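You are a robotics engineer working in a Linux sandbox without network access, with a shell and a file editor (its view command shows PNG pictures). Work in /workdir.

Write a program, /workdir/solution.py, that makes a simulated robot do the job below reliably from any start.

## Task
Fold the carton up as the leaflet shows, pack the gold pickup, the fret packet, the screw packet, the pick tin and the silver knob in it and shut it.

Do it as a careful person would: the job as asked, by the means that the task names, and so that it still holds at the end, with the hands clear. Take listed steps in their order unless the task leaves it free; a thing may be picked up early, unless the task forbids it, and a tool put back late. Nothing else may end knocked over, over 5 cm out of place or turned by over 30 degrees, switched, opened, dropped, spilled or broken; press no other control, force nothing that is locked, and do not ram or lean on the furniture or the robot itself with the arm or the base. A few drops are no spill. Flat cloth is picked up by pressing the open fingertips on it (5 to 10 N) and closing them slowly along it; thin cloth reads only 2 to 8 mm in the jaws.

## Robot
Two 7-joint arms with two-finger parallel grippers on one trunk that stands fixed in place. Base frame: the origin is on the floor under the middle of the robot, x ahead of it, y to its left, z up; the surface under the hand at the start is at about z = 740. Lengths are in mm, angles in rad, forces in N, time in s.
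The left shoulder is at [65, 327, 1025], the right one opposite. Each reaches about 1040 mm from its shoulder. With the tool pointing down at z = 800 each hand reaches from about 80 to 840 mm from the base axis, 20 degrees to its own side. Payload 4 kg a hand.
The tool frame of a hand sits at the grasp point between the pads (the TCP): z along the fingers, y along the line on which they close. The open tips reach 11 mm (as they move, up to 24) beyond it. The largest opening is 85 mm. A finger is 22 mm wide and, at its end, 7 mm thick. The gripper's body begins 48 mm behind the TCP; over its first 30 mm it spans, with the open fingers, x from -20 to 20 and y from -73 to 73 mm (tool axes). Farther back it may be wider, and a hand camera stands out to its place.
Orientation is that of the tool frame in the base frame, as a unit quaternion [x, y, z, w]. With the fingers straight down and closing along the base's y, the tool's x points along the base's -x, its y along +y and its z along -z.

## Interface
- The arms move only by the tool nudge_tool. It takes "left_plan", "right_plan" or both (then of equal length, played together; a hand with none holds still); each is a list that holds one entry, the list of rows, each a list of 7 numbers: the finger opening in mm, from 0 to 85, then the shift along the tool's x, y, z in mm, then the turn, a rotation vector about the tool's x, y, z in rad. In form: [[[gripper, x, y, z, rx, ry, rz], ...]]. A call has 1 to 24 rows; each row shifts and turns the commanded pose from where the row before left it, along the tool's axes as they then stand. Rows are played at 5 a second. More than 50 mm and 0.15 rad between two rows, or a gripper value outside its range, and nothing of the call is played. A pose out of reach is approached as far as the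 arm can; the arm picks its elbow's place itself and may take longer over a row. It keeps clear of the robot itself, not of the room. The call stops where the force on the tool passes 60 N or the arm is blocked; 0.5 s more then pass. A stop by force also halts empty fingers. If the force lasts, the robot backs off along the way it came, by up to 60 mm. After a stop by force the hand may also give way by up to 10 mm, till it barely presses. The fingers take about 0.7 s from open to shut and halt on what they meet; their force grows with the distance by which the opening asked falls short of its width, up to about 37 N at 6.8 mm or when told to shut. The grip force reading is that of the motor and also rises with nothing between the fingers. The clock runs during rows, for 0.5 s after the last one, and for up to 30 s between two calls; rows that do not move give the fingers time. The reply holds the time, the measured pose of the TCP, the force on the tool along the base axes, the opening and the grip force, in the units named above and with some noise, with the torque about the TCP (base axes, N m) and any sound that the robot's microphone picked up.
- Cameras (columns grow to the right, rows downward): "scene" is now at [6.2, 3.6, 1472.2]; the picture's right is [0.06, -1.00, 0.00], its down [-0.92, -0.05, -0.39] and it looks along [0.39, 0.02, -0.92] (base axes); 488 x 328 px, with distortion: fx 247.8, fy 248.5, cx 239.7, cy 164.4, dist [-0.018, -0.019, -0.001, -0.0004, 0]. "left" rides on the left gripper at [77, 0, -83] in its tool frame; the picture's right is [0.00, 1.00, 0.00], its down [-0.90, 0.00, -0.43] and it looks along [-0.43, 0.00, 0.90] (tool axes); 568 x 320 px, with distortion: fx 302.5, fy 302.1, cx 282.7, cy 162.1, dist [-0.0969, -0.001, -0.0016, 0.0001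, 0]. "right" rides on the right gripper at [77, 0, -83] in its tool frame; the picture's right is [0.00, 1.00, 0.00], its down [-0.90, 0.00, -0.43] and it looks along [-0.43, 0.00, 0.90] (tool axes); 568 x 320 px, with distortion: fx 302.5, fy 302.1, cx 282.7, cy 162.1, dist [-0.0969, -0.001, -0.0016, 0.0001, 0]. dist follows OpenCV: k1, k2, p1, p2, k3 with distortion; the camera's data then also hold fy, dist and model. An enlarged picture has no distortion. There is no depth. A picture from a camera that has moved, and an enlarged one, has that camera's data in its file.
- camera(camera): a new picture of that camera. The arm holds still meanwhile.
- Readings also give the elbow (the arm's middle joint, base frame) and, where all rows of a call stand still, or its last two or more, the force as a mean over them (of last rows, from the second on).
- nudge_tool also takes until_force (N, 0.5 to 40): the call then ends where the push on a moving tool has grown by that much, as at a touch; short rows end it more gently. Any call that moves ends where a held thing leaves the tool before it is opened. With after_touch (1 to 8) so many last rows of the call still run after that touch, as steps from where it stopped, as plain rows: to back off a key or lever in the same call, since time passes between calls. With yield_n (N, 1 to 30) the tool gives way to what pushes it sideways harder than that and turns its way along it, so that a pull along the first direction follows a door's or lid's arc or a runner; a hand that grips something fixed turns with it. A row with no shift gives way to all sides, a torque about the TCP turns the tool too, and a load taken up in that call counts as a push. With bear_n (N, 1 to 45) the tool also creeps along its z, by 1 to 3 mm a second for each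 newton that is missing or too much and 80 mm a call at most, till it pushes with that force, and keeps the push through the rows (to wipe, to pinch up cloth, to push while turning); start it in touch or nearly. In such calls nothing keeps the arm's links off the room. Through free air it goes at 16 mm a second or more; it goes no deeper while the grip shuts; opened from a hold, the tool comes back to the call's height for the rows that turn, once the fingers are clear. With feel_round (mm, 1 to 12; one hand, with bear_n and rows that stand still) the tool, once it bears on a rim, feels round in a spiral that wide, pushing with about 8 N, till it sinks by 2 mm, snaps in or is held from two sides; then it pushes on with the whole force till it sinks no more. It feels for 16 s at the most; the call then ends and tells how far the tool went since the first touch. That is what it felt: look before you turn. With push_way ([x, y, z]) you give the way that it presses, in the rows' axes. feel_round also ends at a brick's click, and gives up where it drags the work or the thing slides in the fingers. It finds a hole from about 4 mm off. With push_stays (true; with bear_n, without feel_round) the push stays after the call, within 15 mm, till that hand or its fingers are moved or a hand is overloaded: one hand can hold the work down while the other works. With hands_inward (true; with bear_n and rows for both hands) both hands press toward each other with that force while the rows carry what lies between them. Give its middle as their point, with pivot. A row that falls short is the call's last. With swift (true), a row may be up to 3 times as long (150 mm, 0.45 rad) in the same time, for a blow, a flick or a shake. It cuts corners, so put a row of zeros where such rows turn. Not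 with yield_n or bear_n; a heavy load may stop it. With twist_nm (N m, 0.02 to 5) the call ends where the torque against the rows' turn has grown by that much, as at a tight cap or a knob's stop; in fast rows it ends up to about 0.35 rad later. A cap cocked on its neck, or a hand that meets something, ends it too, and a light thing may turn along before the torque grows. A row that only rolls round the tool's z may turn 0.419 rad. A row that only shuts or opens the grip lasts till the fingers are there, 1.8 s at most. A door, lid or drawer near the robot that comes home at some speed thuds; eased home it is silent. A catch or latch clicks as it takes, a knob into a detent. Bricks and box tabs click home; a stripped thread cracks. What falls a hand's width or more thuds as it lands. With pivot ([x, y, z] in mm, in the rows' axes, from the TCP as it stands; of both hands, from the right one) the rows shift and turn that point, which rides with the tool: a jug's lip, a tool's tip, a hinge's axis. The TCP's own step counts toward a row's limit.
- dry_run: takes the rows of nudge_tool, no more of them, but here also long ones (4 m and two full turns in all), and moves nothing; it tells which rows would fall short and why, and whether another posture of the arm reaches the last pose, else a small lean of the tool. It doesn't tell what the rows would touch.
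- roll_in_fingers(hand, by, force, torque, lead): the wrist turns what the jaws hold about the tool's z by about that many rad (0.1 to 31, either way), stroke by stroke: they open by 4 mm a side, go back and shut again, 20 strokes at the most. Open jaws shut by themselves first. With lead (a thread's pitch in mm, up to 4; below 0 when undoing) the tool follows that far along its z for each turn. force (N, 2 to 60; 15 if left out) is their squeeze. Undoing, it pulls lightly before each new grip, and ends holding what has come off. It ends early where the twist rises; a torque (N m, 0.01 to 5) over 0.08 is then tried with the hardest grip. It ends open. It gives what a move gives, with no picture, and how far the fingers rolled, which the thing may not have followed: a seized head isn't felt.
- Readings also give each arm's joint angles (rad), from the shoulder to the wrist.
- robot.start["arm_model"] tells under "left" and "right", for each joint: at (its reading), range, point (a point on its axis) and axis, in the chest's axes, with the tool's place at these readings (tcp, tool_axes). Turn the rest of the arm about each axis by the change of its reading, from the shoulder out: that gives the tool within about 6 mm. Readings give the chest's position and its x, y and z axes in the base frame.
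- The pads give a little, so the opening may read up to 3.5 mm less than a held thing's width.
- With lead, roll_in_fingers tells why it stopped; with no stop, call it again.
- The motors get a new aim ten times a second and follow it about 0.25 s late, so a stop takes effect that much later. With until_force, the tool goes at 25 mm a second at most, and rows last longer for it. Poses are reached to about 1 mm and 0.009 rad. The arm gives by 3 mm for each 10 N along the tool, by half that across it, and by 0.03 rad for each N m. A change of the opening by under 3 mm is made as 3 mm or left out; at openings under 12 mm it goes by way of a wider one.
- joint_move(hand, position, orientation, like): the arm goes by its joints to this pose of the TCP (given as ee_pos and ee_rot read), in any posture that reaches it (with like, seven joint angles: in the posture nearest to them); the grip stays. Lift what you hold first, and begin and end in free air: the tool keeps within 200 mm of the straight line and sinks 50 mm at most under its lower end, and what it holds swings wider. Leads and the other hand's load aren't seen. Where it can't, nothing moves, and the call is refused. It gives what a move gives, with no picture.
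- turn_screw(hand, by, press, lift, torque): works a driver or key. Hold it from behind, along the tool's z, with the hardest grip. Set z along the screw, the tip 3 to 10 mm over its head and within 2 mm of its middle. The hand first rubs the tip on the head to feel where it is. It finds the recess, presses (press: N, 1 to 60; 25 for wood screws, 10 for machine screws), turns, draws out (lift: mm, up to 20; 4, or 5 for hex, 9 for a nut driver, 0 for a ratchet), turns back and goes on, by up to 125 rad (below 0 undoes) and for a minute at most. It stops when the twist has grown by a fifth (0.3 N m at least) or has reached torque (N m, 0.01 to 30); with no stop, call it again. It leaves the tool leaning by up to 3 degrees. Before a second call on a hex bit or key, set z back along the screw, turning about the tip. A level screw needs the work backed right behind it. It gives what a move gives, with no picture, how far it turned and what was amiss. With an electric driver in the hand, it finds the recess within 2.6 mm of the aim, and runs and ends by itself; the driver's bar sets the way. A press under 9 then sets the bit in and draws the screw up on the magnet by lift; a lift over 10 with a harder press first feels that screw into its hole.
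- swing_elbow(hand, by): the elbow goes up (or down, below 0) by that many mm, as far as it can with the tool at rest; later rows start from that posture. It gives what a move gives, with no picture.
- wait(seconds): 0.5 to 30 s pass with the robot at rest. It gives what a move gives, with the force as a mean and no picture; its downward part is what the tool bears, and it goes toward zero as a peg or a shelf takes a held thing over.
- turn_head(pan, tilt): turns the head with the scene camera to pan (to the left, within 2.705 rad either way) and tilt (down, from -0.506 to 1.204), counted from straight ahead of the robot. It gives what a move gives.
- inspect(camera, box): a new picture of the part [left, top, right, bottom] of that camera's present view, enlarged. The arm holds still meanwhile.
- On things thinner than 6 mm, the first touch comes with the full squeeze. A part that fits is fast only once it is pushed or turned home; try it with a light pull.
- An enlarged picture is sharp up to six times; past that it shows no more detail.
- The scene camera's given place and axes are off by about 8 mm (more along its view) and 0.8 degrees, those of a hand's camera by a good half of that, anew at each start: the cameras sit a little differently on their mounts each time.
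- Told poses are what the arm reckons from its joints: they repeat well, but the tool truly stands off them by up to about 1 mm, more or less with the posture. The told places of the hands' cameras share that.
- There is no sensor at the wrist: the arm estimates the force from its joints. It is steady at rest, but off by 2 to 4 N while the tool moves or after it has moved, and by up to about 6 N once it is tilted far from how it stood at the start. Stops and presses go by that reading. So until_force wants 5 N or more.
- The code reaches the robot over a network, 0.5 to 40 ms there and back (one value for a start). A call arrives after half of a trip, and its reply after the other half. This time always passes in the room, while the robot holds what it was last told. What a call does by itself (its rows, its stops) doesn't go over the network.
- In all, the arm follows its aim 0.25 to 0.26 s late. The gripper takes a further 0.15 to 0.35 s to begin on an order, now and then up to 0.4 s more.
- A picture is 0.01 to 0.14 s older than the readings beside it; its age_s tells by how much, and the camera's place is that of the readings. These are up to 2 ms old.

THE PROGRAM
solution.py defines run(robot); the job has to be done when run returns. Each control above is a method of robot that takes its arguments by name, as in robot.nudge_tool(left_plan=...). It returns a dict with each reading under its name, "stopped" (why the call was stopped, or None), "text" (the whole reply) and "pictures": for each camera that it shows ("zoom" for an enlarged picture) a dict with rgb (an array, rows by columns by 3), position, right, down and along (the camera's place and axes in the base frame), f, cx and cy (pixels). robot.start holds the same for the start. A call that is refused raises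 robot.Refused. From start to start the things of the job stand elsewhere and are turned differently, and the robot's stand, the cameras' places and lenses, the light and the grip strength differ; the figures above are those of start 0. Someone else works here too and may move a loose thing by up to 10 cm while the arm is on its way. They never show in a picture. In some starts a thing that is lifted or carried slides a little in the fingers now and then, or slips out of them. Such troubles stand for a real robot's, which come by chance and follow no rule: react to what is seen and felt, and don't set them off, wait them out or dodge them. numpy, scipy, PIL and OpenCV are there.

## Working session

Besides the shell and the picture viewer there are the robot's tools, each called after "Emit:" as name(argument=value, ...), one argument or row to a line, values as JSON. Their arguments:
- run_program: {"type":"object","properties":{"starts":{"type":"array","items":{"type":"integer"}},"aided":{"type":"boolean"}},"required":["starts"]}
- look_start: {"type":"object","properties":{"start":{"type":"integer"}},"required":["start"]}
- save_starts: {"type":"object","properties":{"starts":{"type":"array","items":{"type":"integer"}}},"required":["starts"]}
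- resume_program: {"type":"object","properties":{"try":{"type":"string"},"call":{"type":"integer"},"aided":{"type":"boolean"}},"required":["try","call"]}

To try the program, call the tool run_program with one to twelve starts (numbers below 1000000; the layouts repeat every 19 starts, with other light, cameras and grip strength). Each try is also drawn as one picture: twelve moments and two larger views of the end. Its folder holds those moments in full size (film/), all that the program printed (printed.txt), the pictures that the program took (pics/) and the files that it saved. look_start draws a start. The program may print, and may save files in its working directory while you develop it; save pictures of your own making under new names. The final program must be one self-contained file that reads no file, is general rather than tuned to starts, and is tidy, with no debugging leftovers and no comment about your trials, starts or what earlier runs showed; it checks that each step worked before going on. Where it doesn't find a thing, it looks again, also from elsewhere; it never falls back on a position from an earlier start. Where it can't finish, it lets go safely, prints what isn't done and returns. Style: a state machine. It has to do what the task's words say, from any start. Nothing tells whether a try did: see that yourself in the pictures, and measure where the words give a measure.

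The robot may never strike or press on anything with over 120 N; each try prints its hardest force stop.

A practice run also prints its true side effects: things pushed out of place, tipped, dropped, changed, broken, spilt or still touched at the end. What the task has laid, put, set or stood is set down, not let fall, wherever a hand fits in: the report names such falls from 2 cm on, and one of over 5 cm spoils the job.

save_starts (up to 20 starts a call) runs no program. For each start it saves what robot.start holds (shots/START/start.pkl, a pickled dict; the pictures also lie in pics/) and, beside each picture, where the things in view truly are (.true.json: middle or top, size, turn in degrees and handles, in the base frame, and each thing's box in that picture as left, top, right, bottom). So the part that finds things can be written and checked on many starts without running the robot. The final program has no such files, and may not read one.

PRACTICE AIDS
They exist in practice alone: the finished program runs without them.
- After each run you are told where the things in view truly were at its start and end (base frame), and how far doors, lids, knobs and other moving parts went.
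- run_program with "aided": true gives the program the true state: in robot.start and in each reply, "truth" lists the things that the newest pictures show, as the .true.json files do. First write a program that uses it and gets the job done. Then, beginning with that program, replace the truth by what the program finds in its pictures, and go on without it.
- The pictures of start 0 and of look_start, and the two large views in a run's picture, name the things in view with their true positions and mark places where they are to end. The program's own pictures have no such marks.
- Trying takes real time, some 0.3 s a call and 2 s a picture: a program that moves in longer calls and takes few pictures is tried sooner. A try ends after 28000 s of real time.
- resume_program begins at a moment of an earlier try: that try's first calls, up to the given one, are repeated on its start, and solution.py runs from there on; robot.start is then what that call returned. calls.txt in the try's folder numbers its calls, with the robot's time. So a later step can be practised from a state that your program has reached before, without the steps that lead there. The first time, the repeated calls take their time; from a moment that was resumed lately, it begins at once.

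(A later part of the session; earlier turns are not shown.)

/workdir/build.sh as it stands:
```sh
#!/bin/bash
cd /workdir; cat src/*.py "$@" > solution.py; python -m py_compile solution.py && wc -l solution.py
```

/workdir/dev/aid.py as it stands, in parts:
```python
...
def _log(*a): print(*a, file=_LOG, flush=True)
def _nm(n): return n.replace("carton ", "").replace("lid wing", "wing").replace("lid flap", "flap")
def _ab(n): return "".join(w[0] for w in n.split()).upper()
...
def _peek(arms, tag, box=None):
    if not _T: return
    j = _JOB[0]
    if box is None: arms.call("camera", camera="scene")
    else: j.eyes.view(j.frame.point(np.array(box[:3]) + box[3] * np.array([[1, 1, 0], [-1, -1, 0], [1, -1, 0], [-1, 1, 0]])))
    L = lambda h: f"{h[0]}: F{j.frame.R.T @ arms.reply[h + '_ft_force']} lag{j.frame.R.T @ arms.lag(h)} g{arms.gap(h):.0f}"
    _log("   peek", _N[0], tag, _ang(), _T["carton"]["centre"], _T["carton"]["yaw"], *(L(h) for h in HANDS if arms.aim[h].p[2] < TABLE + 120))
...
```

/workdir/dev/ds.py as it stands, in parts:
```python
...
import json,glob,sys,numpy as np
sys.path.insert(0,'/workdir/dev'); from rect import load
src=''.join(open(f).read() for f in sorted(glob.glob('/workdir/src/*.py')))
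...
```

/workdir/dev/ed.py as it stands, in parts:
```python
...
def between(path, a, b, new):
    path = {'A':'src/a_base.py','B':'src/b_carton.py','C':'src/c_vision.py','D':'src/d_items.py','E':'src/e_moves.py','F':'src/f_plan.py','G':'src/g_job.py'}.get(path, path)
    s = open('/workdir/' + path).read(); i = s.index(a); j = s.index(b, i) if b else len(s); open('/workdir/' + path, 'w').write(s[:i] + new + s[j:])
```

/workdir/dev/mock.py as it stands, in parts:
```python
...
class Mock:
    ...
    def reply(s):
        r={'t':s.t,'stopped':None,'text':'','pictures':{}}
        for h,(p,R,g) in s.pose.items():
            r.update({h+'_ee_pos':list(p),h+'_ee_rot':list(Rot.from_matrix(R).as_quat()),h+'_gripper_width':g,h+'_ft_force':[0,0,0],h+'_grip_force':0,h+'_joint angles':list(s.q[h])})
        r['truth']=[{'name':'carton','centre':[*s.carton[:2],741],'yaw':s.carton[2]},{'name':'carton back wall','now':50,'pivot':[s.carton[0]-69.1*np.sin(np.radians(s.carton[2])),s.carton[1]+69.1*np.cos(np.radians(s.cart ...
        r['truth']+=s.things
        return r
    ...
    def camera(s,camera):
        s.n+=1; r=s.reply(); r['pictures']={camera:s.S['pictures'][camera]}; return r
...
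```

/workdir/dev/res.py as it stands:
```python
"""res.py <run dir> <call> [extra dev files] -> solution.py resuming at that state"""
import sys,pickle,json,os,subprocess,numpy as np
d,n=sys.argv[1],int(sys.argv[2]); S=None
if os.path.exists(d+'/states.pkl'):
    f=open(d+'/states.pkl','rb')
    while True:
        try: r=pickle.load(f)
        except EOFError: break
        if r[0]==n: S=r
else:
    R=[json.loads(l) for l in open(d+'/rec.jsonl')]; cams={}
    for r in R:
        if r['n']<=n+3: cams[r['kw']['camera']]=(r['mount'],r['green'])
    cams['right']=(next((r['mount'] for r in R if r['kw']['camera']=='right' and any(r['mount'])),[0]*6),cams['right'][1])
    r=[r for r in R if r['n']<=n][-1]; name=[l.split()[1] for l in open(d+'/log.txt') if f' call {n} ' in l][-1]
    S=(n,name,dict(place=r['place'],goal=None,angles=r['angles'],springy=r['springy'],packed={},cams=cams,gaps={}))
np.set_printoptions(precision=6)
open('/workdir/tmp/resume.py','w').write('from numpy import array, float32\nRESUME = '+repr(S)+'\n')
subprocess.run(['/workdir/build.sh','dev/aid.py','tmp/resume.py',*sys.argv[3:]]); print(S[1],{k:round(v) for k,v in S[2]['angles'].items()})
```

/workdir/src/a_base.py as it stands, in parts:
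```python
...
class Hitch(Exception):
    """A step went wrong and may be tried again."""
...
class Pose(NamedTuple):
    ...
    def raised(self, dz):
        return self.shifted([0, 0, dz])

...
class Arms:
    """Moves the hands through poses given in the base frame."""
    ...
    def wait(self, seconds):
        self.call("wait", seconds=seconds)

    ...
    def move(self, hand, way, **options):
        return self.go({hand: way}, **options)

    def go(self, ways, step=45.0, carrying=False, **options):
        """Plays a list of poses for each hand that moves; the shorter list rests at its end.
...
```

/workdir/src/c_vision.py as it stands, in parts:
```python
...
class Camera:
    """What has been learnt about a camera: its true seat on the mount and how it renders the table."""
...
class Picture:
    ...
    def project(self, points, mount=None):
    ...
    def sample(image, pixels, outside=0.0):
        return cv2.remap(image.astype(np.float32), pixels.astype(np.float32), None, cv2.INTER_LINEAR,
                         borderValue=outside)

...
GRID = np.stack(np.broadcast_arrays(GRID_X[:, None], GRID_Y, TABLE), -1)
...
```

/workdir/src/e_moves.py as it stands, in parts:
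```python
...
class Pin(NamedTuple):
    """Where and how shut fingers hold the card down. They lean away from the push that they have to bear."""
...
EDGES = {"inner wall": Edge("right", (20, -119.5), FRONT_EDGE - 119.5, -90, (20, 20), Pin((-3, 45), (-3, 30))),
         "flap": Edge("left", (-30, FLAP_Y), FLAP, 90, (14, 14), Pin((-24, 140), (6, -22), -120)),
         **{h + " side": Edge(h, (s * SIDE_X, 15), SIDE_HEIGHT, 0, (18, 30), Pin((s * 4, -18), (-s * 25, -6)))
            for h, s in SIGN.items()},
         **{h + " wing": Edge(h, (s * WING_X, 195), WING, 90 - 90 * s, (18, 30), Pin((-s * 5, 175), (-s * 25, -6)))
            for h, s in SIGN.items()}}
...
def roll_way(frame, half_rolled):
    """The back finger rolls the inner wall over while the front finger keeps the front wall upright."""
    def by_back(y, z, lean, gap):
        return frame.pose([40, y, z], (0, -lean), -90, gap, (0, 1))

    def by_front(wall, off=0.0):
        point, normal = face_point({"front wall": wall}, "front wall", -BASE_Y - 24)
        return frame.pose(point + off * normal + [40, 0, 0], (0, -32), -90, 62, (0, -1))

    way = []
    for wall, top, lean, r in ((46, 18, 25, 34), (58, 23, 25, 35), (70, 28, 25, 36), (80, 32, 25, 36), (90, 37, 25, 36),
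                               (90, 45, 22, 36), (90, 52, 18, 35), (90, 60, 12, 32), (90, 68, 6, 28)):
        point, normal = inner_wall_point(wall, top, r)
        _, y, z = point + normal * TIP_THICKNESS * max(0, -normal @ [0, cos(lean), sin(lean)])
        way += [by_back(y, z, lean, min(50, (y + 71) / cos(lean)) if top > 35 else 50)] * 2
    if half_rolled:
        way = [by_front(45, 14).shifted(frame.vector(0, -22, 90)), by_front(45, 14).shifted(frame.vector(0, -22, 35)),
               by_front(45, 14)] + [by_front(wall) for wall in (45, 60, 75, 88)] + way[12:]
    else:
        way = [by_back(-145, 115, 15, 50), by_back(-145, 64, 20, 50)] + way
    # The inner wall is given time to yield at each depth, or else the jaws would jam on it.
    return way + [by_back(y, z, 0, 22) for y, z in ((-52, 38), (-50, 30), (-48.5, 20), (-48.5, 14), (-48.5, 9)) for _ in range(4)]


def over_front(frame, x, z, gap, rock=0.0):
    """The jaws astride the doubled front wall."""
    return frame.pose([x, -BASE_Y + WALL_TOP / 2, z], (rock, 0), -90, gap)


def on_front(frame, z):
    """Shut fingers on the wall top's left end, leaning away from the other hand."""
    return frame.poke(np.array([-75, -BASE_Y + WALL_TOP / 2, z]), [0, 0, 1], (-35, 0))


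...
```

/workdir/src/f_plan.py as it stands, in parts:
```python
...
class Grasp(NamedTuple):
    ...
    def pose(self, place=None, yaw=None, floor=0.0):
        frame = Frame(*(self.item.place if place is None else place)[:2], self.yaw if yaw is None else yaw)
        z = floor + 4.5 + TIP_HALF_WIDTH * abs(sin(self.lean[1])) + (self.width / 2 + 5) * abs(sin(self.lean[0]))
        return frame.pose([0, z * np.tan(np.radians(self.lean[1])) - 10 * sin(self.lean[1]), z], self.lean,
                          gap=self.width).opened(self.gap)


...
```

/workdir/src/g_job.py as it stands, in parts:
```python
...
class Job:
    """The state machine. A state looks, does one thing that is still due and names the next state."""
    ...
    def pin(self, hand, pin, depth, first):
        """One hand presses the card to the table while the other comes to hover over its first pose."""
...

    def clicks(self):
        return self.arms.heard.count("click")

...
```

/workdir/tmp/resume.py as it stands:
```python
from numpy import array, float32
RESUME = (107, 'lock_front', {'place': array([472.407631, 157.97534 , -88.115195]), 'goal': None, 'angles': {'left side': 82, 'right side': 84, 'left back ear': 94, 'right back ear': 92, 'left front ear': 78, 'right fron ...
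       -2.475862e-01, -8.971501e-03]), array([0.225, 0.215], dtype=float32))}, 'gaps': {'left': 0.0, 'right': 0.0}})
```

View /workdir/tmp/m.png

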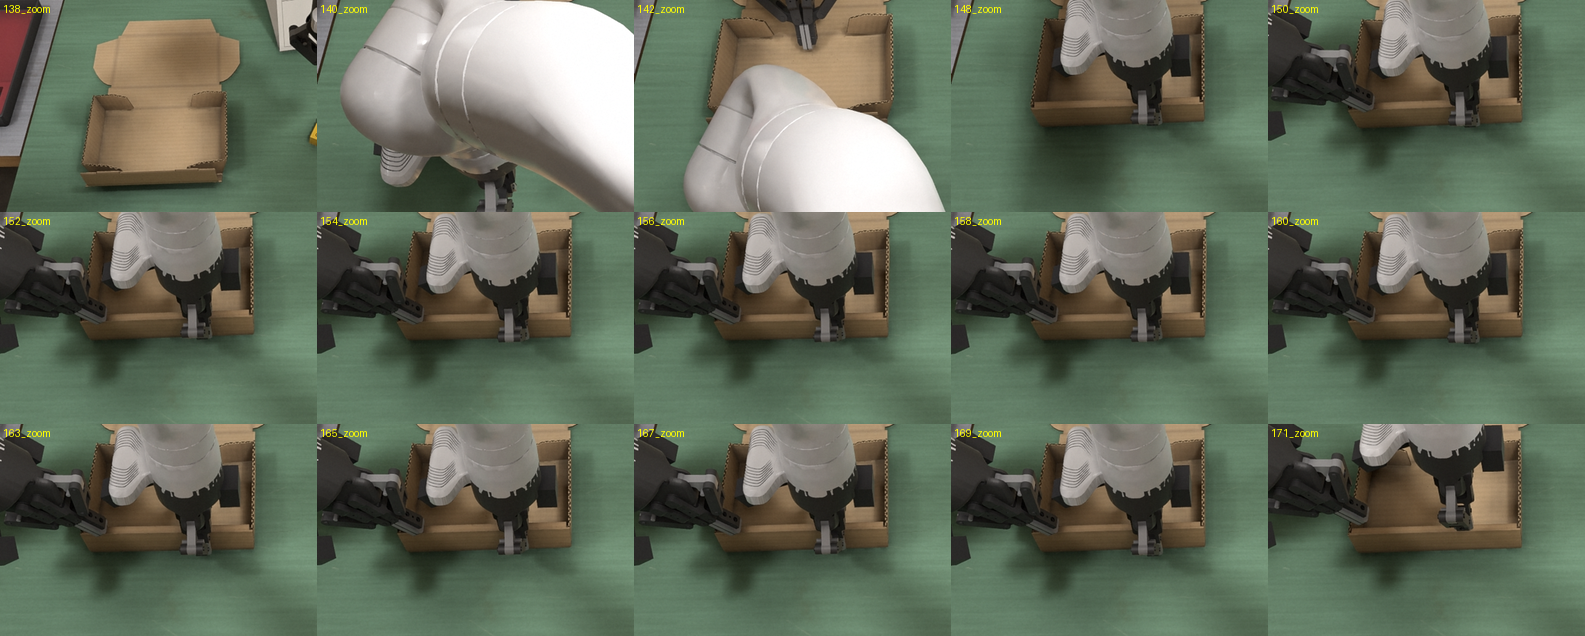

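```bash
cd /workdir; cat > tmp/x.py <<'EOF'
STOP_AT = ("place_box",)
def _ang():
    return " ".join(f"{_ab(_nm(n))}={t['now']:.0f}" for n, t in sorted(_seen.items()) if any(w in n for w in ("front wall", "wall top", "inner wall")) and "now" in t)
BX = (0, -50, 30, 130)
def roll_front(self, half_rolled):
    frame, arms = self.frame, self.arms
    way = roll_way(frame, half_rolled)
    self.pin("left", EDGES["inner wall"].pin, 14, way[0])
    arms.move("right", way[:2])
    self.clamping = "right"
    arms.move("right", way[2:], step=12)
    _peek(arms, "rolled", BX)
    arms.move("right", [over_front(frame, 40, 9, 0)] * 6)
    _peek(arms, "pinched", BX)
    arms.move("right", [over_front(frame, 40, 12, 0)] * 3)
    _peek(arms, "risen", BX)
    arms.move("right", [over_front(frame, 40, 9, 0)] * 3)
    arms.move("left", [frame.pose([-25, 50, 70], (-12, 25)), frame.pose([-75, 20, 80], (-30, 15))]
              + [on_front(frame, z) for z in (80, 60, 52)])
    _peek(arms, "left up", BX)
    arms.move("left", [on_front(frame, z) for z in (45, 41, 37, 37)])
    _peek(arms, "pressed", BX)
    arms.move("right", [over_front(frame, 40, 9, 22)] * 5)
    _peek(arms, "opened", BX)
    raise StopIteration
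Job.roll_front = roll_front
EOF
python dev/res.py runs/076_start237 107 tmp/x.py
```

```text
1990 solution.py
lock_front {'left side': 82, 'right side': 84, 'left back ear': 94, 'right back ear': 92, 'left front ear': 78, 'right front ear': 80, 'front wall': 51, 'wall top': 27, 'inner wall': 6}
```

Emit:
resume_program(
  try="076_start237",
  call=107,
  aided=true,
)

```text
start 237: the program ran to its end; ended at 292 s after 20 calls; force stops 0; side effects: spares roll is still touched; spares inner is still touched; picture: runs/078_start237/film.png
truly, at the start (base frame, mm): carton middle [400.0, 131.0, 741.0], turned -69.0 degrees; gold pickup middle [499.0, -292.0, 751.0], turned 4.0 degrees; carton inside top [402.0, 132.0, 743.0], turned -69.0 degrees; fret packet middle [347.0, -146.0, 749.0], turned -157.0 degrees; screw packet middle [484.0, -117.0, 750.0], turned -26.0 degrees; pick tin middle [348.0, -243.0, 748.0], turned 36.0 degrees; silver knob middle [512.0, -184.0, 750.0], turned -5.0 degrees; thumbwheel post middle [440.0, -394.0, 760.0], turned -90.0 degrees; thumbwheel post middle [440.0, -438.0, 760.0], turned -90.0 degrees; carton back wall middle [487.0, 165.0, 741.0], turned to -0.0 degrees (shut 90.0, open 0.0); knurled gold stud middle [440.0, -482.0, 756.0], turned -90.0 degrees; amber volume knob middle [370.0, -375.0, 748.0], turned -90.0 degrees; saddle bridge middle [510.0, -460.0, 746.0], turned 0.0 degrees; black tone knob middle [370.0, -431.0, 748.0], turned -90.0 degrees; carton right side middle [445.0, 15.0, 741.0], turned to 0.0 degrees (shut 90.0, open 0.0); gold tailpiece middle [562.0, -460.0, 747.0], turned 0.0 degrees
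truly, at the end (base frame, mm): carton middle [473.0, 158.0, 741.0], turned -88.0 degrees; gold pickup middle [499.0, -292.0, 751.0], turned 4.0 degrees; carton inside top [475.0, 158.0, 743.0], turned -88.0 degrees; fret packet middle [347.0, -146.0, 749.0], turned -157.0 degrees; screw packet middle [484.0, -117.0, 750.0], turned -26.0 degrees; pick tin middle [348.0, -243.0, 748.0], turned 36.0 degrees; carton right front ear middle [409.0, 83.0, 765.0], turned to 89.5 degrees (shut 90.0, open 0.0); carton inner wall middle [413.0, 156.0, 768.0], turned to 97.9 degrees (shut 90.0, open 0.0); carton front wall middle [404.0, 156.0, 765.0], turned to 89.1 degrees (shut 90.0, open 0.0); carton wall top middle [407.0, 156.0, 790.0], turned to 73.6 degrees (shut 90.0, open 0.0); carton left front ear middle [405.0, 229.0, 765.0], turned to 89.5 degrees (shut 90.0, open 0.0); carton left side middle [470.0, 260.0, 765.0], turned to 89.3 degrees (shut 90.0, open 0.0); carton right side middle [476.0, 56.0, 765.0], turned to 89.1 degrees (shut 90.0, open 0.0); carton right back ear middle [539.0, 85.0, 765.0], turned to 95.1 degrees (shut 90.0, open 0.0); carton left back ear middle [533.0, 236.0, 765.0], turned to 95.9 degrees (shut 90.0, open 0.0); carton back wall middle [566.0, 161.0, 742.0], turned to 0.0 degrees (shut 90.0, open 0.0)
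truly, parts that move: carton back wall turns from 90 (shut) to 0 (open) degrees: -0 at the start, -0 to 0.2 on the way, 0 at the end; carton right side turns from 90 (shut) to 0 (open) degrees: 0 at the start, 0 to 89.4 on the way, 89.1 at the end; carton left side turns from 90 (shut) to 0 (open) degrees: 78.7 at the start, 78.7 to 89.4 on the way, 89.3 at the end; carton left front ear turns from 90 (shut) to 0 (open) degrees: 78.2 at the start, 78.2 to 89.6 on the way, 89.5 at the end; carton left back ear turns from 90 (shut) to 0 (open) degrees: 96 at the start, 95.9 to 96 on the way, 95.9 at the end; carton right front ear turns from 90 (shut) to 0 (open) degrees: 77.9 at the start, 77.9 to 97.4 on the way, 89.5 at the end; carton right back ear turns from 90 (shut) to 0 (open) degrees: 95.1 at the start, 95.1 to 95.1 on the way, 95.1 at the end; carton inner wall turns from 90 (shut) to 0 (open) degrees: 5.5 at the start, 5.5 to 98.2 on the way, 97.9 at the end
51s FW=89 IW=98 WT=74 {}
```

```bash
cd /workdir; tail -n +5 $(ls -d runs/* | tail -1)/log.txt | cut -c1-230
```

```text
   pin 110 left (-3, 45) [-5.8  2.  19. ] [ -7  77 -59  58  39  93 139] [ 464.  390. 1124.]
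   STOP 113 _mv2:1948 < roll_front:1975 < lock_front:1669 < _main:1909 stopped in row 11 (right hand): the held thing left the tool; the commanded pose is now the measured one
   rolled 114 22.8 [1.8 0.5 1.5]
   peek 115 rolled FW=89 IW=68 WT=92 [476.0, 158.0, 741.0] -88.0 l: F[-1.4 -4.1 23.1] lag[ 0.8  2.  12.9] g0 r: F[-0.4  3.9  6.6] lag[-0.5  1.8  1.5] g23
   peek 117 pinched FW=89 IW=87 WT=80 [476.0, 158.0, 741.0] -88.0 l: F[-1.5 -4.3 23.3] lag[ 0.9  1.9 12.9] g0 r: F[-0.8  8.7  5.4] lag[-0.4  5.5  1.9] g18
   peek 119 risen FW=89 IW=95 WT=75 [476.0, 158.0, 741.0] -88.0 l: F[-1.4 -4.3 23.3] lag[ 0.9  1.9 12.9] g0 r: F[-0.5  9.1  1.6] lag[-0.3  4.6 -0.9] g16
   peek 122 left up FW=89 IW=98 WT=73 [473.0, 158.0, 741.0] -88.0 l: F[ 1.9 -0.3 -2.4] lag[ 0.   0.6 -0.7] g0 r: F[0.5 2.6 7.6] lag[-0.2  1.7  2.3] g15
   peek 124 pressed FW=89 IW=98 WT=73 [473.0, 158.0, 741.0] -88.0 l: F[-2.2 -6.8 31.1] lag[-0.6  0.8 11.9] g0 r: F[-0.1  3.1  7.8] lag[-0.2  1.7  2.3] g15
   peek 126 opened FW=89 IW=98 WT=74 [473.0, 158.0, 741.0] -88.0 l: F[-1.9 -6.3 30.8] lag[-0.5  0.9 11.9] g0 r: F[1.7 4.3 2.2] lag[ 0.1 -0.5 -0.6] g22
   peek 127 end FW=89 IW=98 WT=74 [473.0, 158.0, 741.0] -88.0 l: F[-1.9 -6.3 30.8] lag[-0.5  0.9 11.9] g0 r: F[1.7 4.3 2.2] lag[ 0.1 -0.5 -0.6] g22
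```

```bash
cd /workdir; cat > tmp/x.py <<'EOF'
STOP_AT = ("place_box",)
def _ang():
    return " ".join(f"{_ab(_nm(n))}={t['now']:.0f}" for n, t in sorted(_seen.items()) if any(w in n for w in ("front wall", "wall top", "inner wall")) and "now" in t)
BX = (0, -50, 30, 130)
def roll_front(self, half_rolled):
    frame, arms = self.frame, self.arms
    way = roll_way(frame, half_rolled)
    self.pin("left", EDGES["inner wall"].pin, 14, way[0])
    arms.move("right", way[:2])
    self.clamping = "right"
    arms.move("right", way[2:], step=12)
    _peek(arms, "rolled", BX)
    near = Pin((-50, -8), (-20, 32)).way(frame, 16)
    arms.move("left", [EDGES["inner wall"].pin.way(frame, 0)[1]] + near[1:])
    _peek(arms, "repinned", BX)
    arms.move("right", [over_front(frame, 40, z, 0) for z in (10, 11, 12, 13, 14, 14, 14)])
    _peek(arms, "pinched", BX)
    arms.move("right", [over_front(frame, 40, z, 0) for z in (16, 16, 16)])
    _peek(arms, "risen", BX)
    arms.move("right", [over_front(frame, 40, 10, 0)] * 3)
    arms.move("left", [near[1], near[0].raised(-10), frame.pose([-75, -20, 80], (-32, 12))] + [on_front(frame, z) for z in (80, 60, 52)])
    _peek(arms, "left up", BX)
    arms.move("left", [on_front(frame, z) for z in (45, 41, 37, 37)])
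    _peek(arms, "pressed", BX)
    arms.move("right", [over_front(frame, 40, 9, 22)] * 5)
    _peek(arms, "opened", BX)
    raise StopIteration
Job.roll_front = roll_front
EOF
python dev/res.py runs/076_start237 107 tmp/x.py
```

```text
1992 solution.py
lock_front {'left side': 82, 'right side': 84, 'left back ear': 94, 'right back ear': 92, 'left front ear': 78, 'right front ear': 80, 'front wall': 51, 'wall top': 27, 'inner wall': 6}
```

Emit:
resume_program(
  try="076_start237",
  call=107,
  aided=true,
)

```text
start 237: the program ran to its end; ended at 295 s after 22 calls; force stops 0; side effects: spares roll is still touched; picture: runs/079_start237/film.png
truly, at the start (base frame, mm): carton middle [400.0, 131.0, 741.0], turned -69.0 degrees; gold pickup middle [499.0, -292.0, 751.0], turned 4.0 degrees; carton inside top [402.0, 132.0, 743.0], turned -69.0 degrees; fret packet middle [347.0, -146.0, 749.0], turned -157.0 degrees; screw packet middle [484.0, -117.0, 750.0], turned -26.0 degrees; pick tin middle [348.0, -243.0, 748.0], turned 36.0 degrees; silver knob middle [512.0, -184.0, 750.0], turned -5.0 degrees; thumbwheel post middle [440.0, -394.0, 760.0], turned -90.0 degrees; thumbwheel post middle [440.0, -438.0, 760.0], turned -90.0 degrees; carton back wall middle [487.0, 165.0, 741.0], turned to -0.0 degrees (shut 90.0, open 0.0); knurled gold stud middle [440.0, -482.0, 756.0], turned -90.0 degrees; amber volume knob middle [370.0, -375.0, 748.0], turned -90.0 degrees; saddle bridge middle [510.0, -460.0, 746.0], turned 0.0 degrees; black tone knob middle [370.0, -431.0, 748.0], turned -90.0 degrees; carton right side middle [445.0, 15.0, 741.0], turned to 0.0 degrees (shut 90.0, open 0.0); gold tailpiece middle [562.0,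 -460.0, 747.0], turned 0.0 degrees
truly, at the end (base frame, mm): carton middle [473.0, 159.0, 742.0], turned -88.0 degrees; gold pickup middle [499.0, -292.0, 751.0], turned 4.0 degrees; carton inside top [475.0, 159.0, 743.0], turned -88.0 degrees; fret packet middle [347.0, -146.0, 749.0], turned -157.0 degrees; screw packet middle [484.0, -117.0, 750.0], turned -26.0 degrees; pick tin middle [348.0, -243.0, 748.0], turned 36.0 degrees; carton right front ear middle [410.0, 84.0, 765.0], turned to 90.0 degrees (shut 90.0, open 0.0); carton front wall middle [404.0, 157.0, 765.0], turned to 90.5 degrees (shut 90.0, open 0.0); carton inner wall middle [412.0, 157.0, 765.0], turned to 90.1 degrees (shut 90.0, open 0.0); carton wall top middle [408.0, 157.0, 788.0], turned to 89.1 degrees (shut 90.0, open 0.0); carton left front ear middle [405.0, 230.0, 765.0], turned to 90.0 degrees (shut 90.0, open 0.0); carton left side middle [470.0, 261.0, 765.0], turned to 89.2 degrees (shut 90.0, open 0.0); carton right side middle [476.0, 57.0, 765.0], turned to 89.2 degrees (shut 90.0, open 0.0); carton right back ear middle [539.0, 86.0, 765.0], turned to 95.0 degrees (shut 90.0, open 0.0); carton left back ear middle [534.0, 236.0, 765.0], turned to 95.8 degrees (shut 90.0, open 0.0); carton back wall middle [566.0, 162.0, 742.0], turned to -0.0 degrees (shut 90.0, open 0.0)
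truly, parts that move: carton back wall turns from 90 (shut) to 0 (open) degrees: -0 at the start, -0 to 0.7 on the way, -0 at the end; carton right side turns from 90 (shut) to 0 (open) degrees: 0 at the start, 0 to 90 on the way, 89.2 at the end; carton left side turns from 90 (shut) to 0 (open) degrees: 78.7 at the start, 78.7 to 91.6 on the way, 89.2 at the end; carton left front ear turns from 90 (shut) to 0 (open) degrees: 78.2 at the start, 78.2 to 90 on the way, 90 at the end; carton left back ear turns from 90 (shut) to 0 (open) degrees: 96 at the start, 95.8 to 96 on the way, 95.8 at the end; carton right front ear turns from 90 (shut) to 0 (open) degrees: 77.9 at the start, 77.9 to 97.8 on the way, 90 at the end; carton right back ear turns from 90 (shut) to 0 (open) degrees: 95.1 at the start, 95 to 95.1 on the way, 95 at the end; carton inner wall turns from 90 (shut) to 0 (open) degrees: 5.5 at the start, 5.5 to 109 on the way, 90.1 at the end
67s FW=90 IW=90 WT=89 {}
```

```bash
cd /workdir; tail -n +5 $(ls -d runs/* | tail -1)/log.txt | cut -c1-230
```

```text
   pin 110 left (-3, 45) [-6.   2.8 18.7] [ -7  77 -59  58  39  93 139] [ 464.  390. 1125.]
   STOP 113 _mv2:1948 < roll_front:1975 < lock_front:1669 < _main:1909 stopped in row 15 (right hand): the held thing left the tool; the commanded pose is now the measured one
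   rolled 114 22.4 [1.7 1.1 3.7]
   peek 115 rolled FW=89 IW=62 WT=96 [476.0, 158.0, 741.0] -88.0 l: F[-3.  -4.4 23.2] lag[ 0.4  2.1 12.9] g0 r: F[2.5 3.  8.1] lag[-1.1  1.7  3.7] g22
   force 116 _mv2:1948 < roll_front:1978 < lock_front:1669 < _main:1909 {'left': 48, 'right': 9}
   peek 117 repinned FW=89 IW=62 WT=96 [474.0, 159.0, 741.0] -88.0 l: F[ 2.5 -7.2 47.7] lag[ 2.6  3.3 22.9] g0 r: F[0.8 3.8 8.1] lag[-1.4  1.1  3.1] g23
   force 118 _mv2:1948 < roll_front:1980 < lock_front:1669 < _main:1909 {'left': 48, 'right': 10}
   peek 119 pinched FW=88 IW=80 WT=85 [474.0, 160.0, 743.0] -88.0 l: F[ 2.2 -7.4 47.7] lag[ 2.2  3.3 22.7] g0 r: F[-4.2  9.  -1. ] lag[-2.3  4.1 -0.1] g20
   force 120 _mv2:1948 < roll_front:1982 < lock_front:1669 < _main:1909 {'left': 48, 'right': 9}
   peek 121 risen FW=89 IW=87 WT=80 [474.0, 160.0, 743.0] -88.0 l: F[ 1.8 -7.3 47.6] lag[ 1.9  3.4 22.8] g0 r: F[-4.2  7.9  0.2] lag[-2.3  3.3 -0.7] g18
   force 122 _mv2:1948 < roll_front:1984 < lock_front:1669 < _main:1909 {'left': 48, 'right': 8}
   peek 124 left up FW=90 IW=109 WT=70 [473.0, 159.0, 741.0] -88.0 l: F[ 3.  -1.1 -3.8] lag[-0.1  0.8 -0.9] g0 r: F[0.3 1.8 5.5] lag[-1.6 -0.2  2.7] g10
   > 125 _mv2:1948 < roll_front:1987 < lock_front:1669 < _main:1909 heard: click, click
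   peek 126 pressed FW=90 IW=97 WT=84 [473.0, 159.0, 742.0] -88.0 l: F[-0.1 -4.5 28.2] lag[-0.3  1.1 10.8] g0 r: F[-3.1  2.6  4.3] lag[-1.5 -0.1  1.3] g9
   peek 128 opened FW=90 IW=90 WT=89 [473.0, 159.0, 742.0] -88.0 l: F[-0.3 -3.4 27.2] lag[ 0.   1.6 10.2] g0 r: F[1.3 3.  0.7] lag[-0.1  0.1 -0. ] g22
   peek 129 end FW=90 IW=90 WT=89 [473.0, 159.0, 742.0] -88.0 l: F[-0.3 -3.4 27.2] lag[ 0.   1.6 10.2] g0 r: F[1.3 3.  0.7] lag[-0.1  0.1 -0. ] g22
```

```bash
cd /workdir; cat > tmp/x.py <<'EOF'
STOP_AT = ("place_box",)
def _ang():
    return " ".join(f"{_ab(_nm(n))}={t['now']:.0f}" for n, t in sorted(_seen.items()) if any(w in n for w in ("front wall", "wall top", "inner wall")) and "now" in t)
BX = (0, -50, 30, 130)
def roll_front(self, half_rolled):
    frame, arms = self.frame, self.arms
    def by_back(y, z, lean, gap):
        return frame.pose([40, y, z], (0, -lean), -90, gap, (0, 1))
    way = roll_way(frame, half_rolled)[:-20]
    self.pin("left", EDGES["inner wall"].pin, 14, way[0])
    arms.move("right", way[:2])
    self.clamping = "right"
    arms.move("right", way[2:], step=12)
    _peek(arms, "part", BX)
    arms.move("right", [by_back(y, z, 0, y + 71) for y, z in ((-39, 24), (-37, 16), (-37, 7), (-37, 7))], step=12)
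    _peek(arms, "down", BX)
    arms.move("right", [by_back(y, 7, 0, y + 71) for y in (-42, -47, -47, -47)], step=12)
    _peek(arms, "half", BX)
    arms.move("right", [over_front(frame, 40, 7, 0)] * 6)
    _peek(arms, "pinched", BX)
    arms.move("left", [frame.pose([-25, 50, 70], (-12, 25)), frame.pose([-75, 20, 80], (-30, 15))]
              + [on_front(frame, z) for z in (80, 60, 52)])
    _peek(arms, "left up", BX)
    arms.move("left", [on_front(frame, z) for z in (45, 41, 37, 37)])
    _peek(arms, "pressed", BX)
    arms.move("right", [over_front(frame, 40, 7, 22)] * 5)
    _peek(arms, "opened", BX)
    raise StopIteration
Job.roll_front = roll_front
EOF
python dev/res.py runs/076_start237 107 tmp/x.py
```

```text
1993 solution.py
lock_front {'left side': 82, 'right side': 84, 'left back ear': 94, 'right back ear': 92, 'left front ear': 78, 'right front ear': 80, 'front wall': 51, 'wall top': 27, 'inner wall': 6}
```

Emit:
resume_program(
  try="076_start237",
  call=107,
  aided=true,
)

```text
start 237: the program ran to its end; ended at 287 s after 20 calls; force stops 0; side effects: spares roll is still touched; picture: runs/080_start237/film.png
truly, at the start (base frame, mm): carton middle [400.0, 131.0, 741.0], turned -69.0 degrees; gold pickup middle [499.0, -292.0, 751.0], turned 4.0 degrees; carton inside top [402.0, 132.0, 743.0], turned -69.0 degrees; fret packet middle [347.0, -146.0, 749.0], turned -157.0 degrees; screw packet middle [484.0, -117.0, 750.0], turned -26.0 degrees; pick tin middle [348.0, -243.0, 748.0], turned 36.0 degrees; silver knob middle [512.0, -184.0, 750.0], turned -5.0 degrees; thumbwheel post middle [440.0, -394.0, 760.0], turned -90.0 degrees; thumbwheel post middle [440.0, -438.0, 760.0], turned -90.0 degrees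; carton back wall middle [487.0, 165.0, 741.0], turned to -0.0 degrees (shut 90.0, open 0.0); knurled gold stud middle [440.0, -482.0, 756.0], turned -90.0 degrees; amber volume knob middle [370.0, -375.0, 748.0], turned -90.0 degrees; saddle bridge middle [510.0, -460.0, 746.0], turned 0.0 degrees; black tone knob middle [370.0, -431.0, 748.0], turned -90.0 degrees; carton right side middle [445.0, 15.0, 741.0], turned to 0.0 degrees (shut 90.0, open 0.0); gold tailpiece middle [562.0, -460.0, 747.0], turned 0.0 degrees
truly, at the end (base frame, mm): carton middle [474.0, 159.0, 741.0], turned -88.0 degrees; gold pickup middle [499.0, -292.0, 751.0], turned 4.0 degrees; carton inside top [476.0, 159.0, 743.0], turned -88.0 degrees; fret packet middle [347.0, -146.0, 749.0], turned -157.0 degrees; screw packet middle [484.0, -117.0, 750.0], turned -26.0 degrees; pick tin middle [348.0, -243.0, 748.0], turned 36.0 degrees; carton right front ear middle [411.0, 85.0, 765.0], turned to 90.0 degrees (shut 90.0, open 0.0); carton front wall middle [405.0, 157.0, 765.0], turned to 90.5 degrees (shut 90.0, open 0.0); carton inner wall middle [412.0, 157.0, 765.0], turned to 90.3 degrees (shut 90.0, open 0.0); carton wall top middle [409.0, 157.0, 789.0], turned to 88.8 degrees (shut 90.0, open 0.0); carton left front ear middle [406.0, 230.0, 765.0], turned to 90.0 degrees (shut 90.0, open 0.0); carton left side middle [471.0, 261.0, 765.0], turned to 89.5 degrees (shut 90.0, open 0.0); carton right side middle [477.0, 58.0, 765.0], turned to 89.5 degrees (shut 90.0, open 0.0); carton right back ear middle [540.0, 86.0, 765.0], turned to 95.1 degrees (shut 90.0, open 0.0); carton left back ear middle [534.0, 237.0, 765.0], turned to 95.9 degrees (shut 90.0, open 0.0); carton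 back wall middle [567.0, 162.0, 742.0], turned to -0.0 degrees (shut 90.0, open 0.0)
truly, parts that move: carton back wall turns from 90 (shut) to 0 (open) degrees: -0 at the start, -0 to 0.2 on the way, -0 at the end; carton right side turns from 90 (shut) to 0 (open) degrees: 0 at the start, 0 to 89.6 on the way, 89.5 at the end; carton left side turns from 90 (shut) to 0 (open) degrees: 78.7 at the start, 78.7 to 89.6 on the way, 89.5 at the end; carton left front ear turns from 90 (shut) to 0 (open) degrees: 78.2 at the start, 78.2 to 90 on the way, 90 at the end; carton left back ear turns from 90 (shut) to 0 (open) degrees: 96 at the start, 95.9 to 96 on the way, 95.9 at the end; carton right front ear turns from 90 (shut) to 0 (open) degrees: 77.9 at the start, 77.9 to 91.1 on the way, 90 at the end; carton right back ear turns from 90 (shut) to 0 (open) degrees: 95.1 at the start, 95.1 to 95.1 on the way, 95.1 at the end; carton inner wall turns from 90 (shut) to 0 (open) degrees: 5.5 at the start, 5.5 to 108.7 on the way, 90.3 at the end
49s FW=90 IW=90 WT=89 {}
```

```bash
cd /workdir; tail -n +5 $(ls -d runs/* | tail -1)/log.txt | cut -c1-230
```

```text
   pin 110 left (-3, 45) [-5.8  2.2 19. ] [ -7  77 -59  58  39  93 139] [ 464.  391. 1125.]
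   rolled 113 30.1 [2.1 0.4 2.9]
   peek 114 part FW=88 IW=61 WT=66 [476.0, 158.0, 741.0] -88.0 l: F[-2.  -4.8 18.7] lag[ 0.2  1.7 12.8] g0 r: F[1.3 3.2 7.7] lag[-0.4  2.1  2.9] g30
   peek 116 down FW=88 IW=56 WT=92 [476.0, 158.0, 741.0] -88.0 l: F[-1.9 -4.8 18.8] lag[ 0.2  1.7 12.8] g0 r: F[0.5 3.3 5.8] lag[0.3 1.9 1.2] g34
   peek 118 half FW=89 IW=66 WT=94 [476.0, 158.0, 741.0] -88.0 l: F[-2. -5. 19.] lag[ 0.2  1.8 12.8] g0 r: F[0.  6.3 0.5] lag[ 0.8  2.1 -0.8] g24
   peek 120 pinched FW=90 IW=106 WT=70 [475.0, 158.0, 741.0] -89.0 l: F[-2.5 -5.7 19.1] lag[ 0.5  1.3 12.8] g0 r: F[4.1 5.9 6. ] lag[0.8 2.7 1.1] g13
   peek 122 left up FW=90 IW=109 WT=72 [474.0, 160.0, 742.0] -88.0 l: F[ 2.7 -1.  -2.4] lag[0.3 0.9 0.6] g0 r: F[3.3 2.9 3.7] lag[0.4 0.5 1.1] g9
   > 123 _mv2:1948 < roll_front:1988 < lock_front:1669 < _main:1909 heard: click, click
   peek 124 pressed FW=90 IW=100 WT=81 [474.0, 160.0, 742.0] -88.0 l: F[-0.3 -3.2 24.8] lag[ 0.   1.9 11.1] g0 r: F[-0.2  2.9  0.6] lag[0.5 0.4 0.2] g9
   peek 126 opened FW=90 IW=90 WT=89 [474.0, 159.0, 741.0] -88.0 l: F[-0.3 -2.1 21. ] lag[ 0.3  2.6 10.4] g0 r: F[0.2 1.3 2.4] lag[ 0.8 -0.1  0.2] g22
   peek 127 end FW=90 IW=90 WT=89 [474.0, 159.0, 741.0] -88.0 l: F[-0.3 -2.1 21. ] lag[ 0.3  2.6 10.4] g0 r: F[0.2 1.3 2.4] lag[ 0.8 -0.1  0.2] g22
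```

```bash
cd /workdir; cat > tmp/e.py <<'EOF'
import sys; sys.path.insert(0,'/workdir/dev'); from ed import *
between('E', "    # The inner wall is given time to yield at each depth", "def over_front", '''    # The finger goes down past the inner wall's edge and draws that in, where it has the longest lever.
    return way + [by_back(y, z, 0, y + 71) for y, z in ((-39, 24), (-37, 16), (-37, 5), (-37, 5), (-42, 5), (-47, 5), (-47, 5))]


''')
between('G', "    def roll_front(self, half_rolled):", "    def clicks(self):", '''    def pinch_front(self):
        """Squeezes the double wall shut at its foot. Its creases yield slowly, and rising eases the tabs off the base."""
        for _ in range(3):
            self.arms.move("right", [over_front(self.frame, 40, 5, 22)] * 3
                           + [over_front(self.frame, 40, z, 0) for z in (5, 6, 7, *[8] * 8)])
            if self.arms.gap("right") > 11:
                self.arms.move("right", [over_front(self.frame, 40, 11, 0, rock) for rock in (8, 8, -8, -8, 0, 0)])
                self.arms.wait(5)
            if self.arms.gap("right") <= 11:
                return

    def roll_front(self, half_rolled):
        """Rolls the inner wall over the ears and pinches it in; then the left finger presses its tabs down."""
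        frame, arms = self.frame, self.arms
        way = roll_way(frame, half_rolled)
        self.pin("left", EDGES["inner wall"].pin, 14, way[0])
        arms.move("right", way[:2])
        self.clamping = "right"
        arms.move("right", way[2:], step=12)
        if arms.gap("right") > 36:
            raise Hitch("the inner wall hasn't rolled in")
        over = [frame.pose([-25, 50, 70], (-12, 25)), frame.pose([-75, 20, 80], (-30, 15)), on_front(frame, 80)]
        for depth in (37, 35, 33):
            self.pinch_front()
            arms.move("left", over + [on_front(frame, z) for z in (60, 52, 45, 41, depth, depth)])
            arms.move("right", [over_front(frame, 40, 8, 22)] * 5)
            arms.move("left", [on_front(frame, 46)])
            over = []
            if self.clicks() >= 2:
                break
        # A wall that hasn't locked springs open and would hang in narrow jaws.
        gap = 30 if self.clicks() >= 2 else 85
        arms.go({"right": [over_front(frame, 40, 8, gap)] * 4, "left": [on_front(frame, 80)]})
        arms.move("right", [over_front(frame, 40, 85, gap)])
        self.clamping = None

''')
sub('G', "arms.move(\"left\", over + [on_front(frame, z) for z in (60, 52, 45, 41, depth, depth)])", "arms.move(\"left\", over + [on_front(frame, z) for z in (45, 41, depth, depth)])")
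sub('G', "frame.pose([-75, 20, 80], (-30, 15)), on_front(frame, 80)]", "frame.pose([-75, 20, 80], (-30, 15))]\n        over += [on_front(frame, z) for z in (80, 60, 52)]")
EOF
python tmp/e.py; cat > tmp/x.py <<'EOF'
STOP_AT = ("place_box",)
def _ang():
    return " ".join(f"{_ab(_nm(n))}={t['now']:.0f}" for n, t in sorted(_seen.items()) if any(w in n for w in ("front wall", "wall top", "inner wall")) and "now" in t)
_mv3 = Arms.move
def _m3(self, hand, way, **k):
    r = _mv3(self, hand, way, **k)
    _log("   mv", _N[0], hand, len(way), f"gap {self.gap('right'):.1f} grip {self.reply['right_grip_force']:.0f}", np.array(self.reply[hand + "_ft_force"]))
    return r
Arms.move = _m3
EOF
python dev/res.py runs/076_start230 132 tmp/x.py
```

```text
1985 solution.py
lock_front {'left side': 86, 'right side': 82, 'left back ear': 94, 'right back ear': 92, 'left front ear': 74, 'right front ear': 80, 'front wall': 42, 'wall top': 40, 'inner wall': 7}
```

Emit:
resume_program(
  try="076_start230",
  call=132,
  aided=true,
)

```text
start 230: the program ran to its end; ended at 348 s after 17 calls; force stops 0; side effects: none; picture: runs/081_start230/film.png
truly, at the start (base frame, mm): carton middle [455.0, 233.0, 741.0], turned -109.0 degrees; gold pickup middle [430.0, -17.0, 751.0], turned 126.0 degrees; carton inside top [457.0, 232.0, 743.0], turned -109.0 degrees; fret packet middle [524.0, -112.0, 749.0], turned 138.0 degrees; screw packet middle [408.0, -131.0, 750.0], turned -11.0 degrees; pick tin middle [524.0, -31.0, 748.0], turned -155.0 degrees; silver knob middle [319.0, -71.0, 750.0], turned 30.0 degrees; carton left side middle [496.0, 351.0, 741.0], turned to 0.0 degrees (shut 90.0, open 0.0); carton left back ear middle [583.0, 321.0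, 741.0], turned to 0.0 degrees (shut 90.0, open 0.0); carton left front ear middle [406.0, 382.0, 741.0], turned to -0.0 degrees (shut 90.0, open 0.0); carton back wall middle [543.0, 203.0, 741.0], turned to -0.0 degrees (shut 90.0, open 0.0); carton left lid wing middle [666.0, 282.0, 741.0], turned to 0.0 degrees (shut 90.0, open 0.0); carton front wall middle [368.0, 263.0, 741.0], turned to -0.0 degrees (shut 90.0, open 0.0); carton wall top middle [342.0, 272.0, 741.0], turned to -0.0 degrees (shut 90.0, open 0.0); carton lid middle [626.0, 174.0, 741.0], turned to -0.0 degrees (shut 90.0, open 0.0); thumbwheel post middle [440.0, -294.0, 760.0], turned -90.0 degrees
truly, at the end (base frame, mm): carton middle [447.0, 184.0, 742.0], turned -89.0 degrees; gold pickup middle [532.0, -220.0, 751.0], turned 126.0 degrees; carton inside top [449.0, 184.0, 743.0], turned -89.0 degrees; fret packet middle [524.0, -112.0, 749.0], turned 138.0 degrees; screw packet middle [408.0, -131.0, 750.0], turned -11.0 degrees; pick tin middle [524.0, -31.0, 748.0], turned -155.0 degrees; silver knob middle [319.0, -71.0, 750.0], turned 30.0 degrees; carton left side middle [445.0, 286.0, 765.0], turned to 90.1 degrees (shut 90.0, open 0.0); carton right side middle [449.0, 83.0, 765.0], turned to 90.0 degrees (shut 90.0, open 0.0); carton left back ear middle [508.0, 261.0, 765.0], turned to 96.0 degrees (shut 90.0, open 0.0); carton left front ear middle [380.0, 255.0, 765.0], turned to 89.6 degrees (shut 90.0, open 0.0); carton right back ear middle [512.0, 111.0, 765.0], turned to 95.4 degrees (shut 90.0, open 0.0); carton right front ear middle [383.0, 111.0, 765.0], turned to 89.6 degrees (shut 90.0, open 0.0); carton wall top middle [381.0, 183.0, 789.0], turned to 89.4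 degrees (shut 90.0, open 0.0); thumbwheel post middle [440.0, -294.0, 760.0], turned -90.0 degrees; amber volume knob middle [370.0, -275.0, 748.0], turned -90.0 degrees
truly, parts that move: carton left side turns from 90 (shut) to 0 (open) degrees: 0 at the start, 0 to 146.5 on the way, 90.1 at the end; carton left back ear turns from 90 (shut) to 0 (open) degrees: 0 at the start, -27.9 to 163.3 on the way, 96 at the end; carton left front ear turns from 90 (shut) to 0 (open) degrees: -0 at the start, -27.9 to 144.6 on the way, 89.6 at the end; carton back wall turns from 90 (shut) to 0 (open) degrees: -0 at the start, -0 to 0.5 on the way, 0.4 at the end; carton left lid wing turns from 90 (shut) to 0 (open) degrees: 0 at the start, 0 to 0.1 on the way, 0.1 at the end; carton front wall turns from 90 (shut) to 0 (open) degrees: -0 at the start, -0.1 to 90.5 on the way, 89.4 at the end; carton wall top turns from 90 (shut) to 0 (open) degrees: -0 at the start, -0 to 97 on the way, 89.4 at the end; carton lid turns from 90 (shut) to 0 (open) degrees: -0 at the start, -0.2 to -0 on the way, -0.1 at the end
49s WT=89 {}
```

```bash
cd /workdir; tail -n +3 $(ls -d runs/* | tail -1)/log.txt | cut -c1-200
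```

```text
   fit [447.  184.3 -88.8] share 0.99 err [-2.   0.3  0.2] tilt 0 | IW=5
      FW 42/38 WT 40/None IW 7/5 
   pin 135 left (-3, 45) [-8.9  4.9 26.2] [-14  80 -71  67  48  94 132] [ 459.  439. 1102.]
   mv 136 right 2 gap 49.5 grip 0 [ 1.5  0.8 -1.2]
   rolled 138 25.4 [2.7 0.7 1.1]
   mv 138 right 25 gap 25.4 grip 8 [4.6 2.3 1.1]
   mv 139 right 14 gap 17.9 grip 14 [ 9.2  2.5 -4.8]
   mv 140 right 6 gap 9.4 grip 20 [ 6.  -0.3 -1.4]
   > 142 _mv2:1961 < _m3:1982 < roll_front:1659 < lock_front:1682 < _ heard: click, click
   mv 142 left 9 gap 9.4 grip 20 [-4.7  2.5 34. ]
   mv 143 right 5 gap 22.2 grip 0 [-0.6  1.5 -0.4]
   mv 144 left 1 gap 22.2 grip 0 [0.4 0.8 7.9]
   mv 146 right 1 gap 30.4 grip 0 [ 1.1 -0.4 -1.7]
== lock_front call 146 t=344
   post 147 [-60  52 -92 102  52  85 139] [ 27  26  -9  91   5  63 143] 
   fit [444.7 184.2 -88.6] share 0.99 err [-2.3  0.2  0.4] tilt 0 | WT=89
      FW 90/89 WT 80/89 IW 100/None 
== place_box call 148 t=348
   peek 149 end WT=89 [447.0, 184.0, 742.0] -89.0
```

```bash
cd /workdir; ls runs/076_start239/pics | head -20; ls runs/076_start243/pics | head -24; cat runs/076_start243/pics/000_scene.json; ls shots 2>/dev/null | wc -l
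```

```text
000_left.json
000_left.png
000_right.json
000_right.png
000_scene.json
000_scene.png
007_scene.json
007_scene.png
008_zoom.json
008_zoom.png
010_scene.json
010_scene.png
011_zoom.json
011_zoom.png
013_scene.json
013_scene.png
014_zoom.json
014_zoom.png
016_scene.json
016_scene.png
000_left.json
000_left.png
000_right.json
000_right.png
000_scene.json
000_scene.png
008_scene.json
008_scene.png
009_zoom.json
009_zoom.png
012_right.json
012_right.png
014_right.json
014_right.png
017_right.json
017_right.png
020_zoom.json
020_zoom.png
021_zoom.json
021_zoom.png
022_zoom.json
022_zoom.png
023_zoom.json
023_zoom.png
{"position": [5.0, 16.7, 1472.9], "right": [0.2644, -0.9644, 0.0], "down": [-0.883, -0.2421, -0.4021], "along": [0.3878, 0.1063, -0.9156], "f": 265.6, "cx": 239.7, "cy": 164.4, "fy": 266.3, "dist": [-0.018, -0.019, -0.001, -0.0004, 0], "model": "radial", "age_s": 0.035}19
```

```bash
cd /workdir; cat > tmp/g.py <<'EOF'
import sys,glob,json,numpy as np,cv2,re
from PIL import Image
src="".join(open(f"/workdir/src/{n}.py").read() for n in ("a_base","b_carton","c_vision"))
exec(src)
def load(p):
    d=json.load(open(p[:-4]+".json")); d["rgb"]=np.array(Image.open(p).convert("RGB")); d["position"]=np.array(d["position"]); return d
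def new(pic):
    tone=pic.tone+pic.camera.green
    samples=pic.sample(tone,pic.project(GRID[25:170,40:280]),np.nan) if False else None
    px=pic.project(GRID[30:170,50:270]); h,w=tone.shape[:2]
    ok=(px>=0).all(-1)&(px<[w-1,h-1]).all(-1)
    a,b=pic.sample(tone,px)[ok].T
    counts=ndimage.gaussian_filter(np.histogram2d(a,b,150,[[-0.7,0.8],[-0.4,1.1]])[0],2)
    card=ndimage.shift(ndimage.gaussian_filter(counts,4),(41,-7),order=0)
    s=counts*np.sqrt(card)
    i,j=np.unravel_index(s.argmax(),s.shape)
    far=np.hypot(*(np.indices(s.shape)-np.array([i,j])[:,None,None]))>12
    return np.array([i-70,j-40])/100+0.005, s[far].max()/s.max()
seen=set(); out=[]
for d in sorted(glob.glob("/workdir/runs/*")):
    st=d.split("start")[-1]
    if st in seen: continue
    row=[st]
    for cam in ("scene","right"):
        ps=sorted(p for p in glob.glob(d+f"/pics/*_{cam}.png") if not p.endswith(f"000_{cam}.png"))
        if not ps or int(ps[0].split("/")[-1][:3])>25: row.append(None); continue
        c=Camera([1,1]); pic=Picture(load(ps[0]),c); g,r=new(pic); row.append((c.green,g,r))
    if row[1] is None: continue
    seen.add(st); out.append(row)
np.set_printoptions(precision=2,suppress=True)
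for row in out:
    bad=any(r and (abs(r[0]-r[1]).max()>0.025 or r[2]>0.3) for r in row[1:])
    if bad: print(row[0],*[f"old {r[0]} new {r[1]} 2nd {r[2]:.2f} |" if r else "-" for r in row[1:]])
G=np.array([r[1] for row in out for r in row[1:] if r]); print(len(out),len(G),G.min(0),G.max(0),G.mean(0),G.std(0), max(r[2] for row in out for r in row[1:] if r))
EOF
python tmp/g.py
```

```text
239 old [0.41 0.11] new [-0.01  0.39] 2nd 0.01 | -
68 119 [-0.01  0.12] [0.34 0.39] [0.21 0.24] [0.04 0.03] 0.10476820565498249
```

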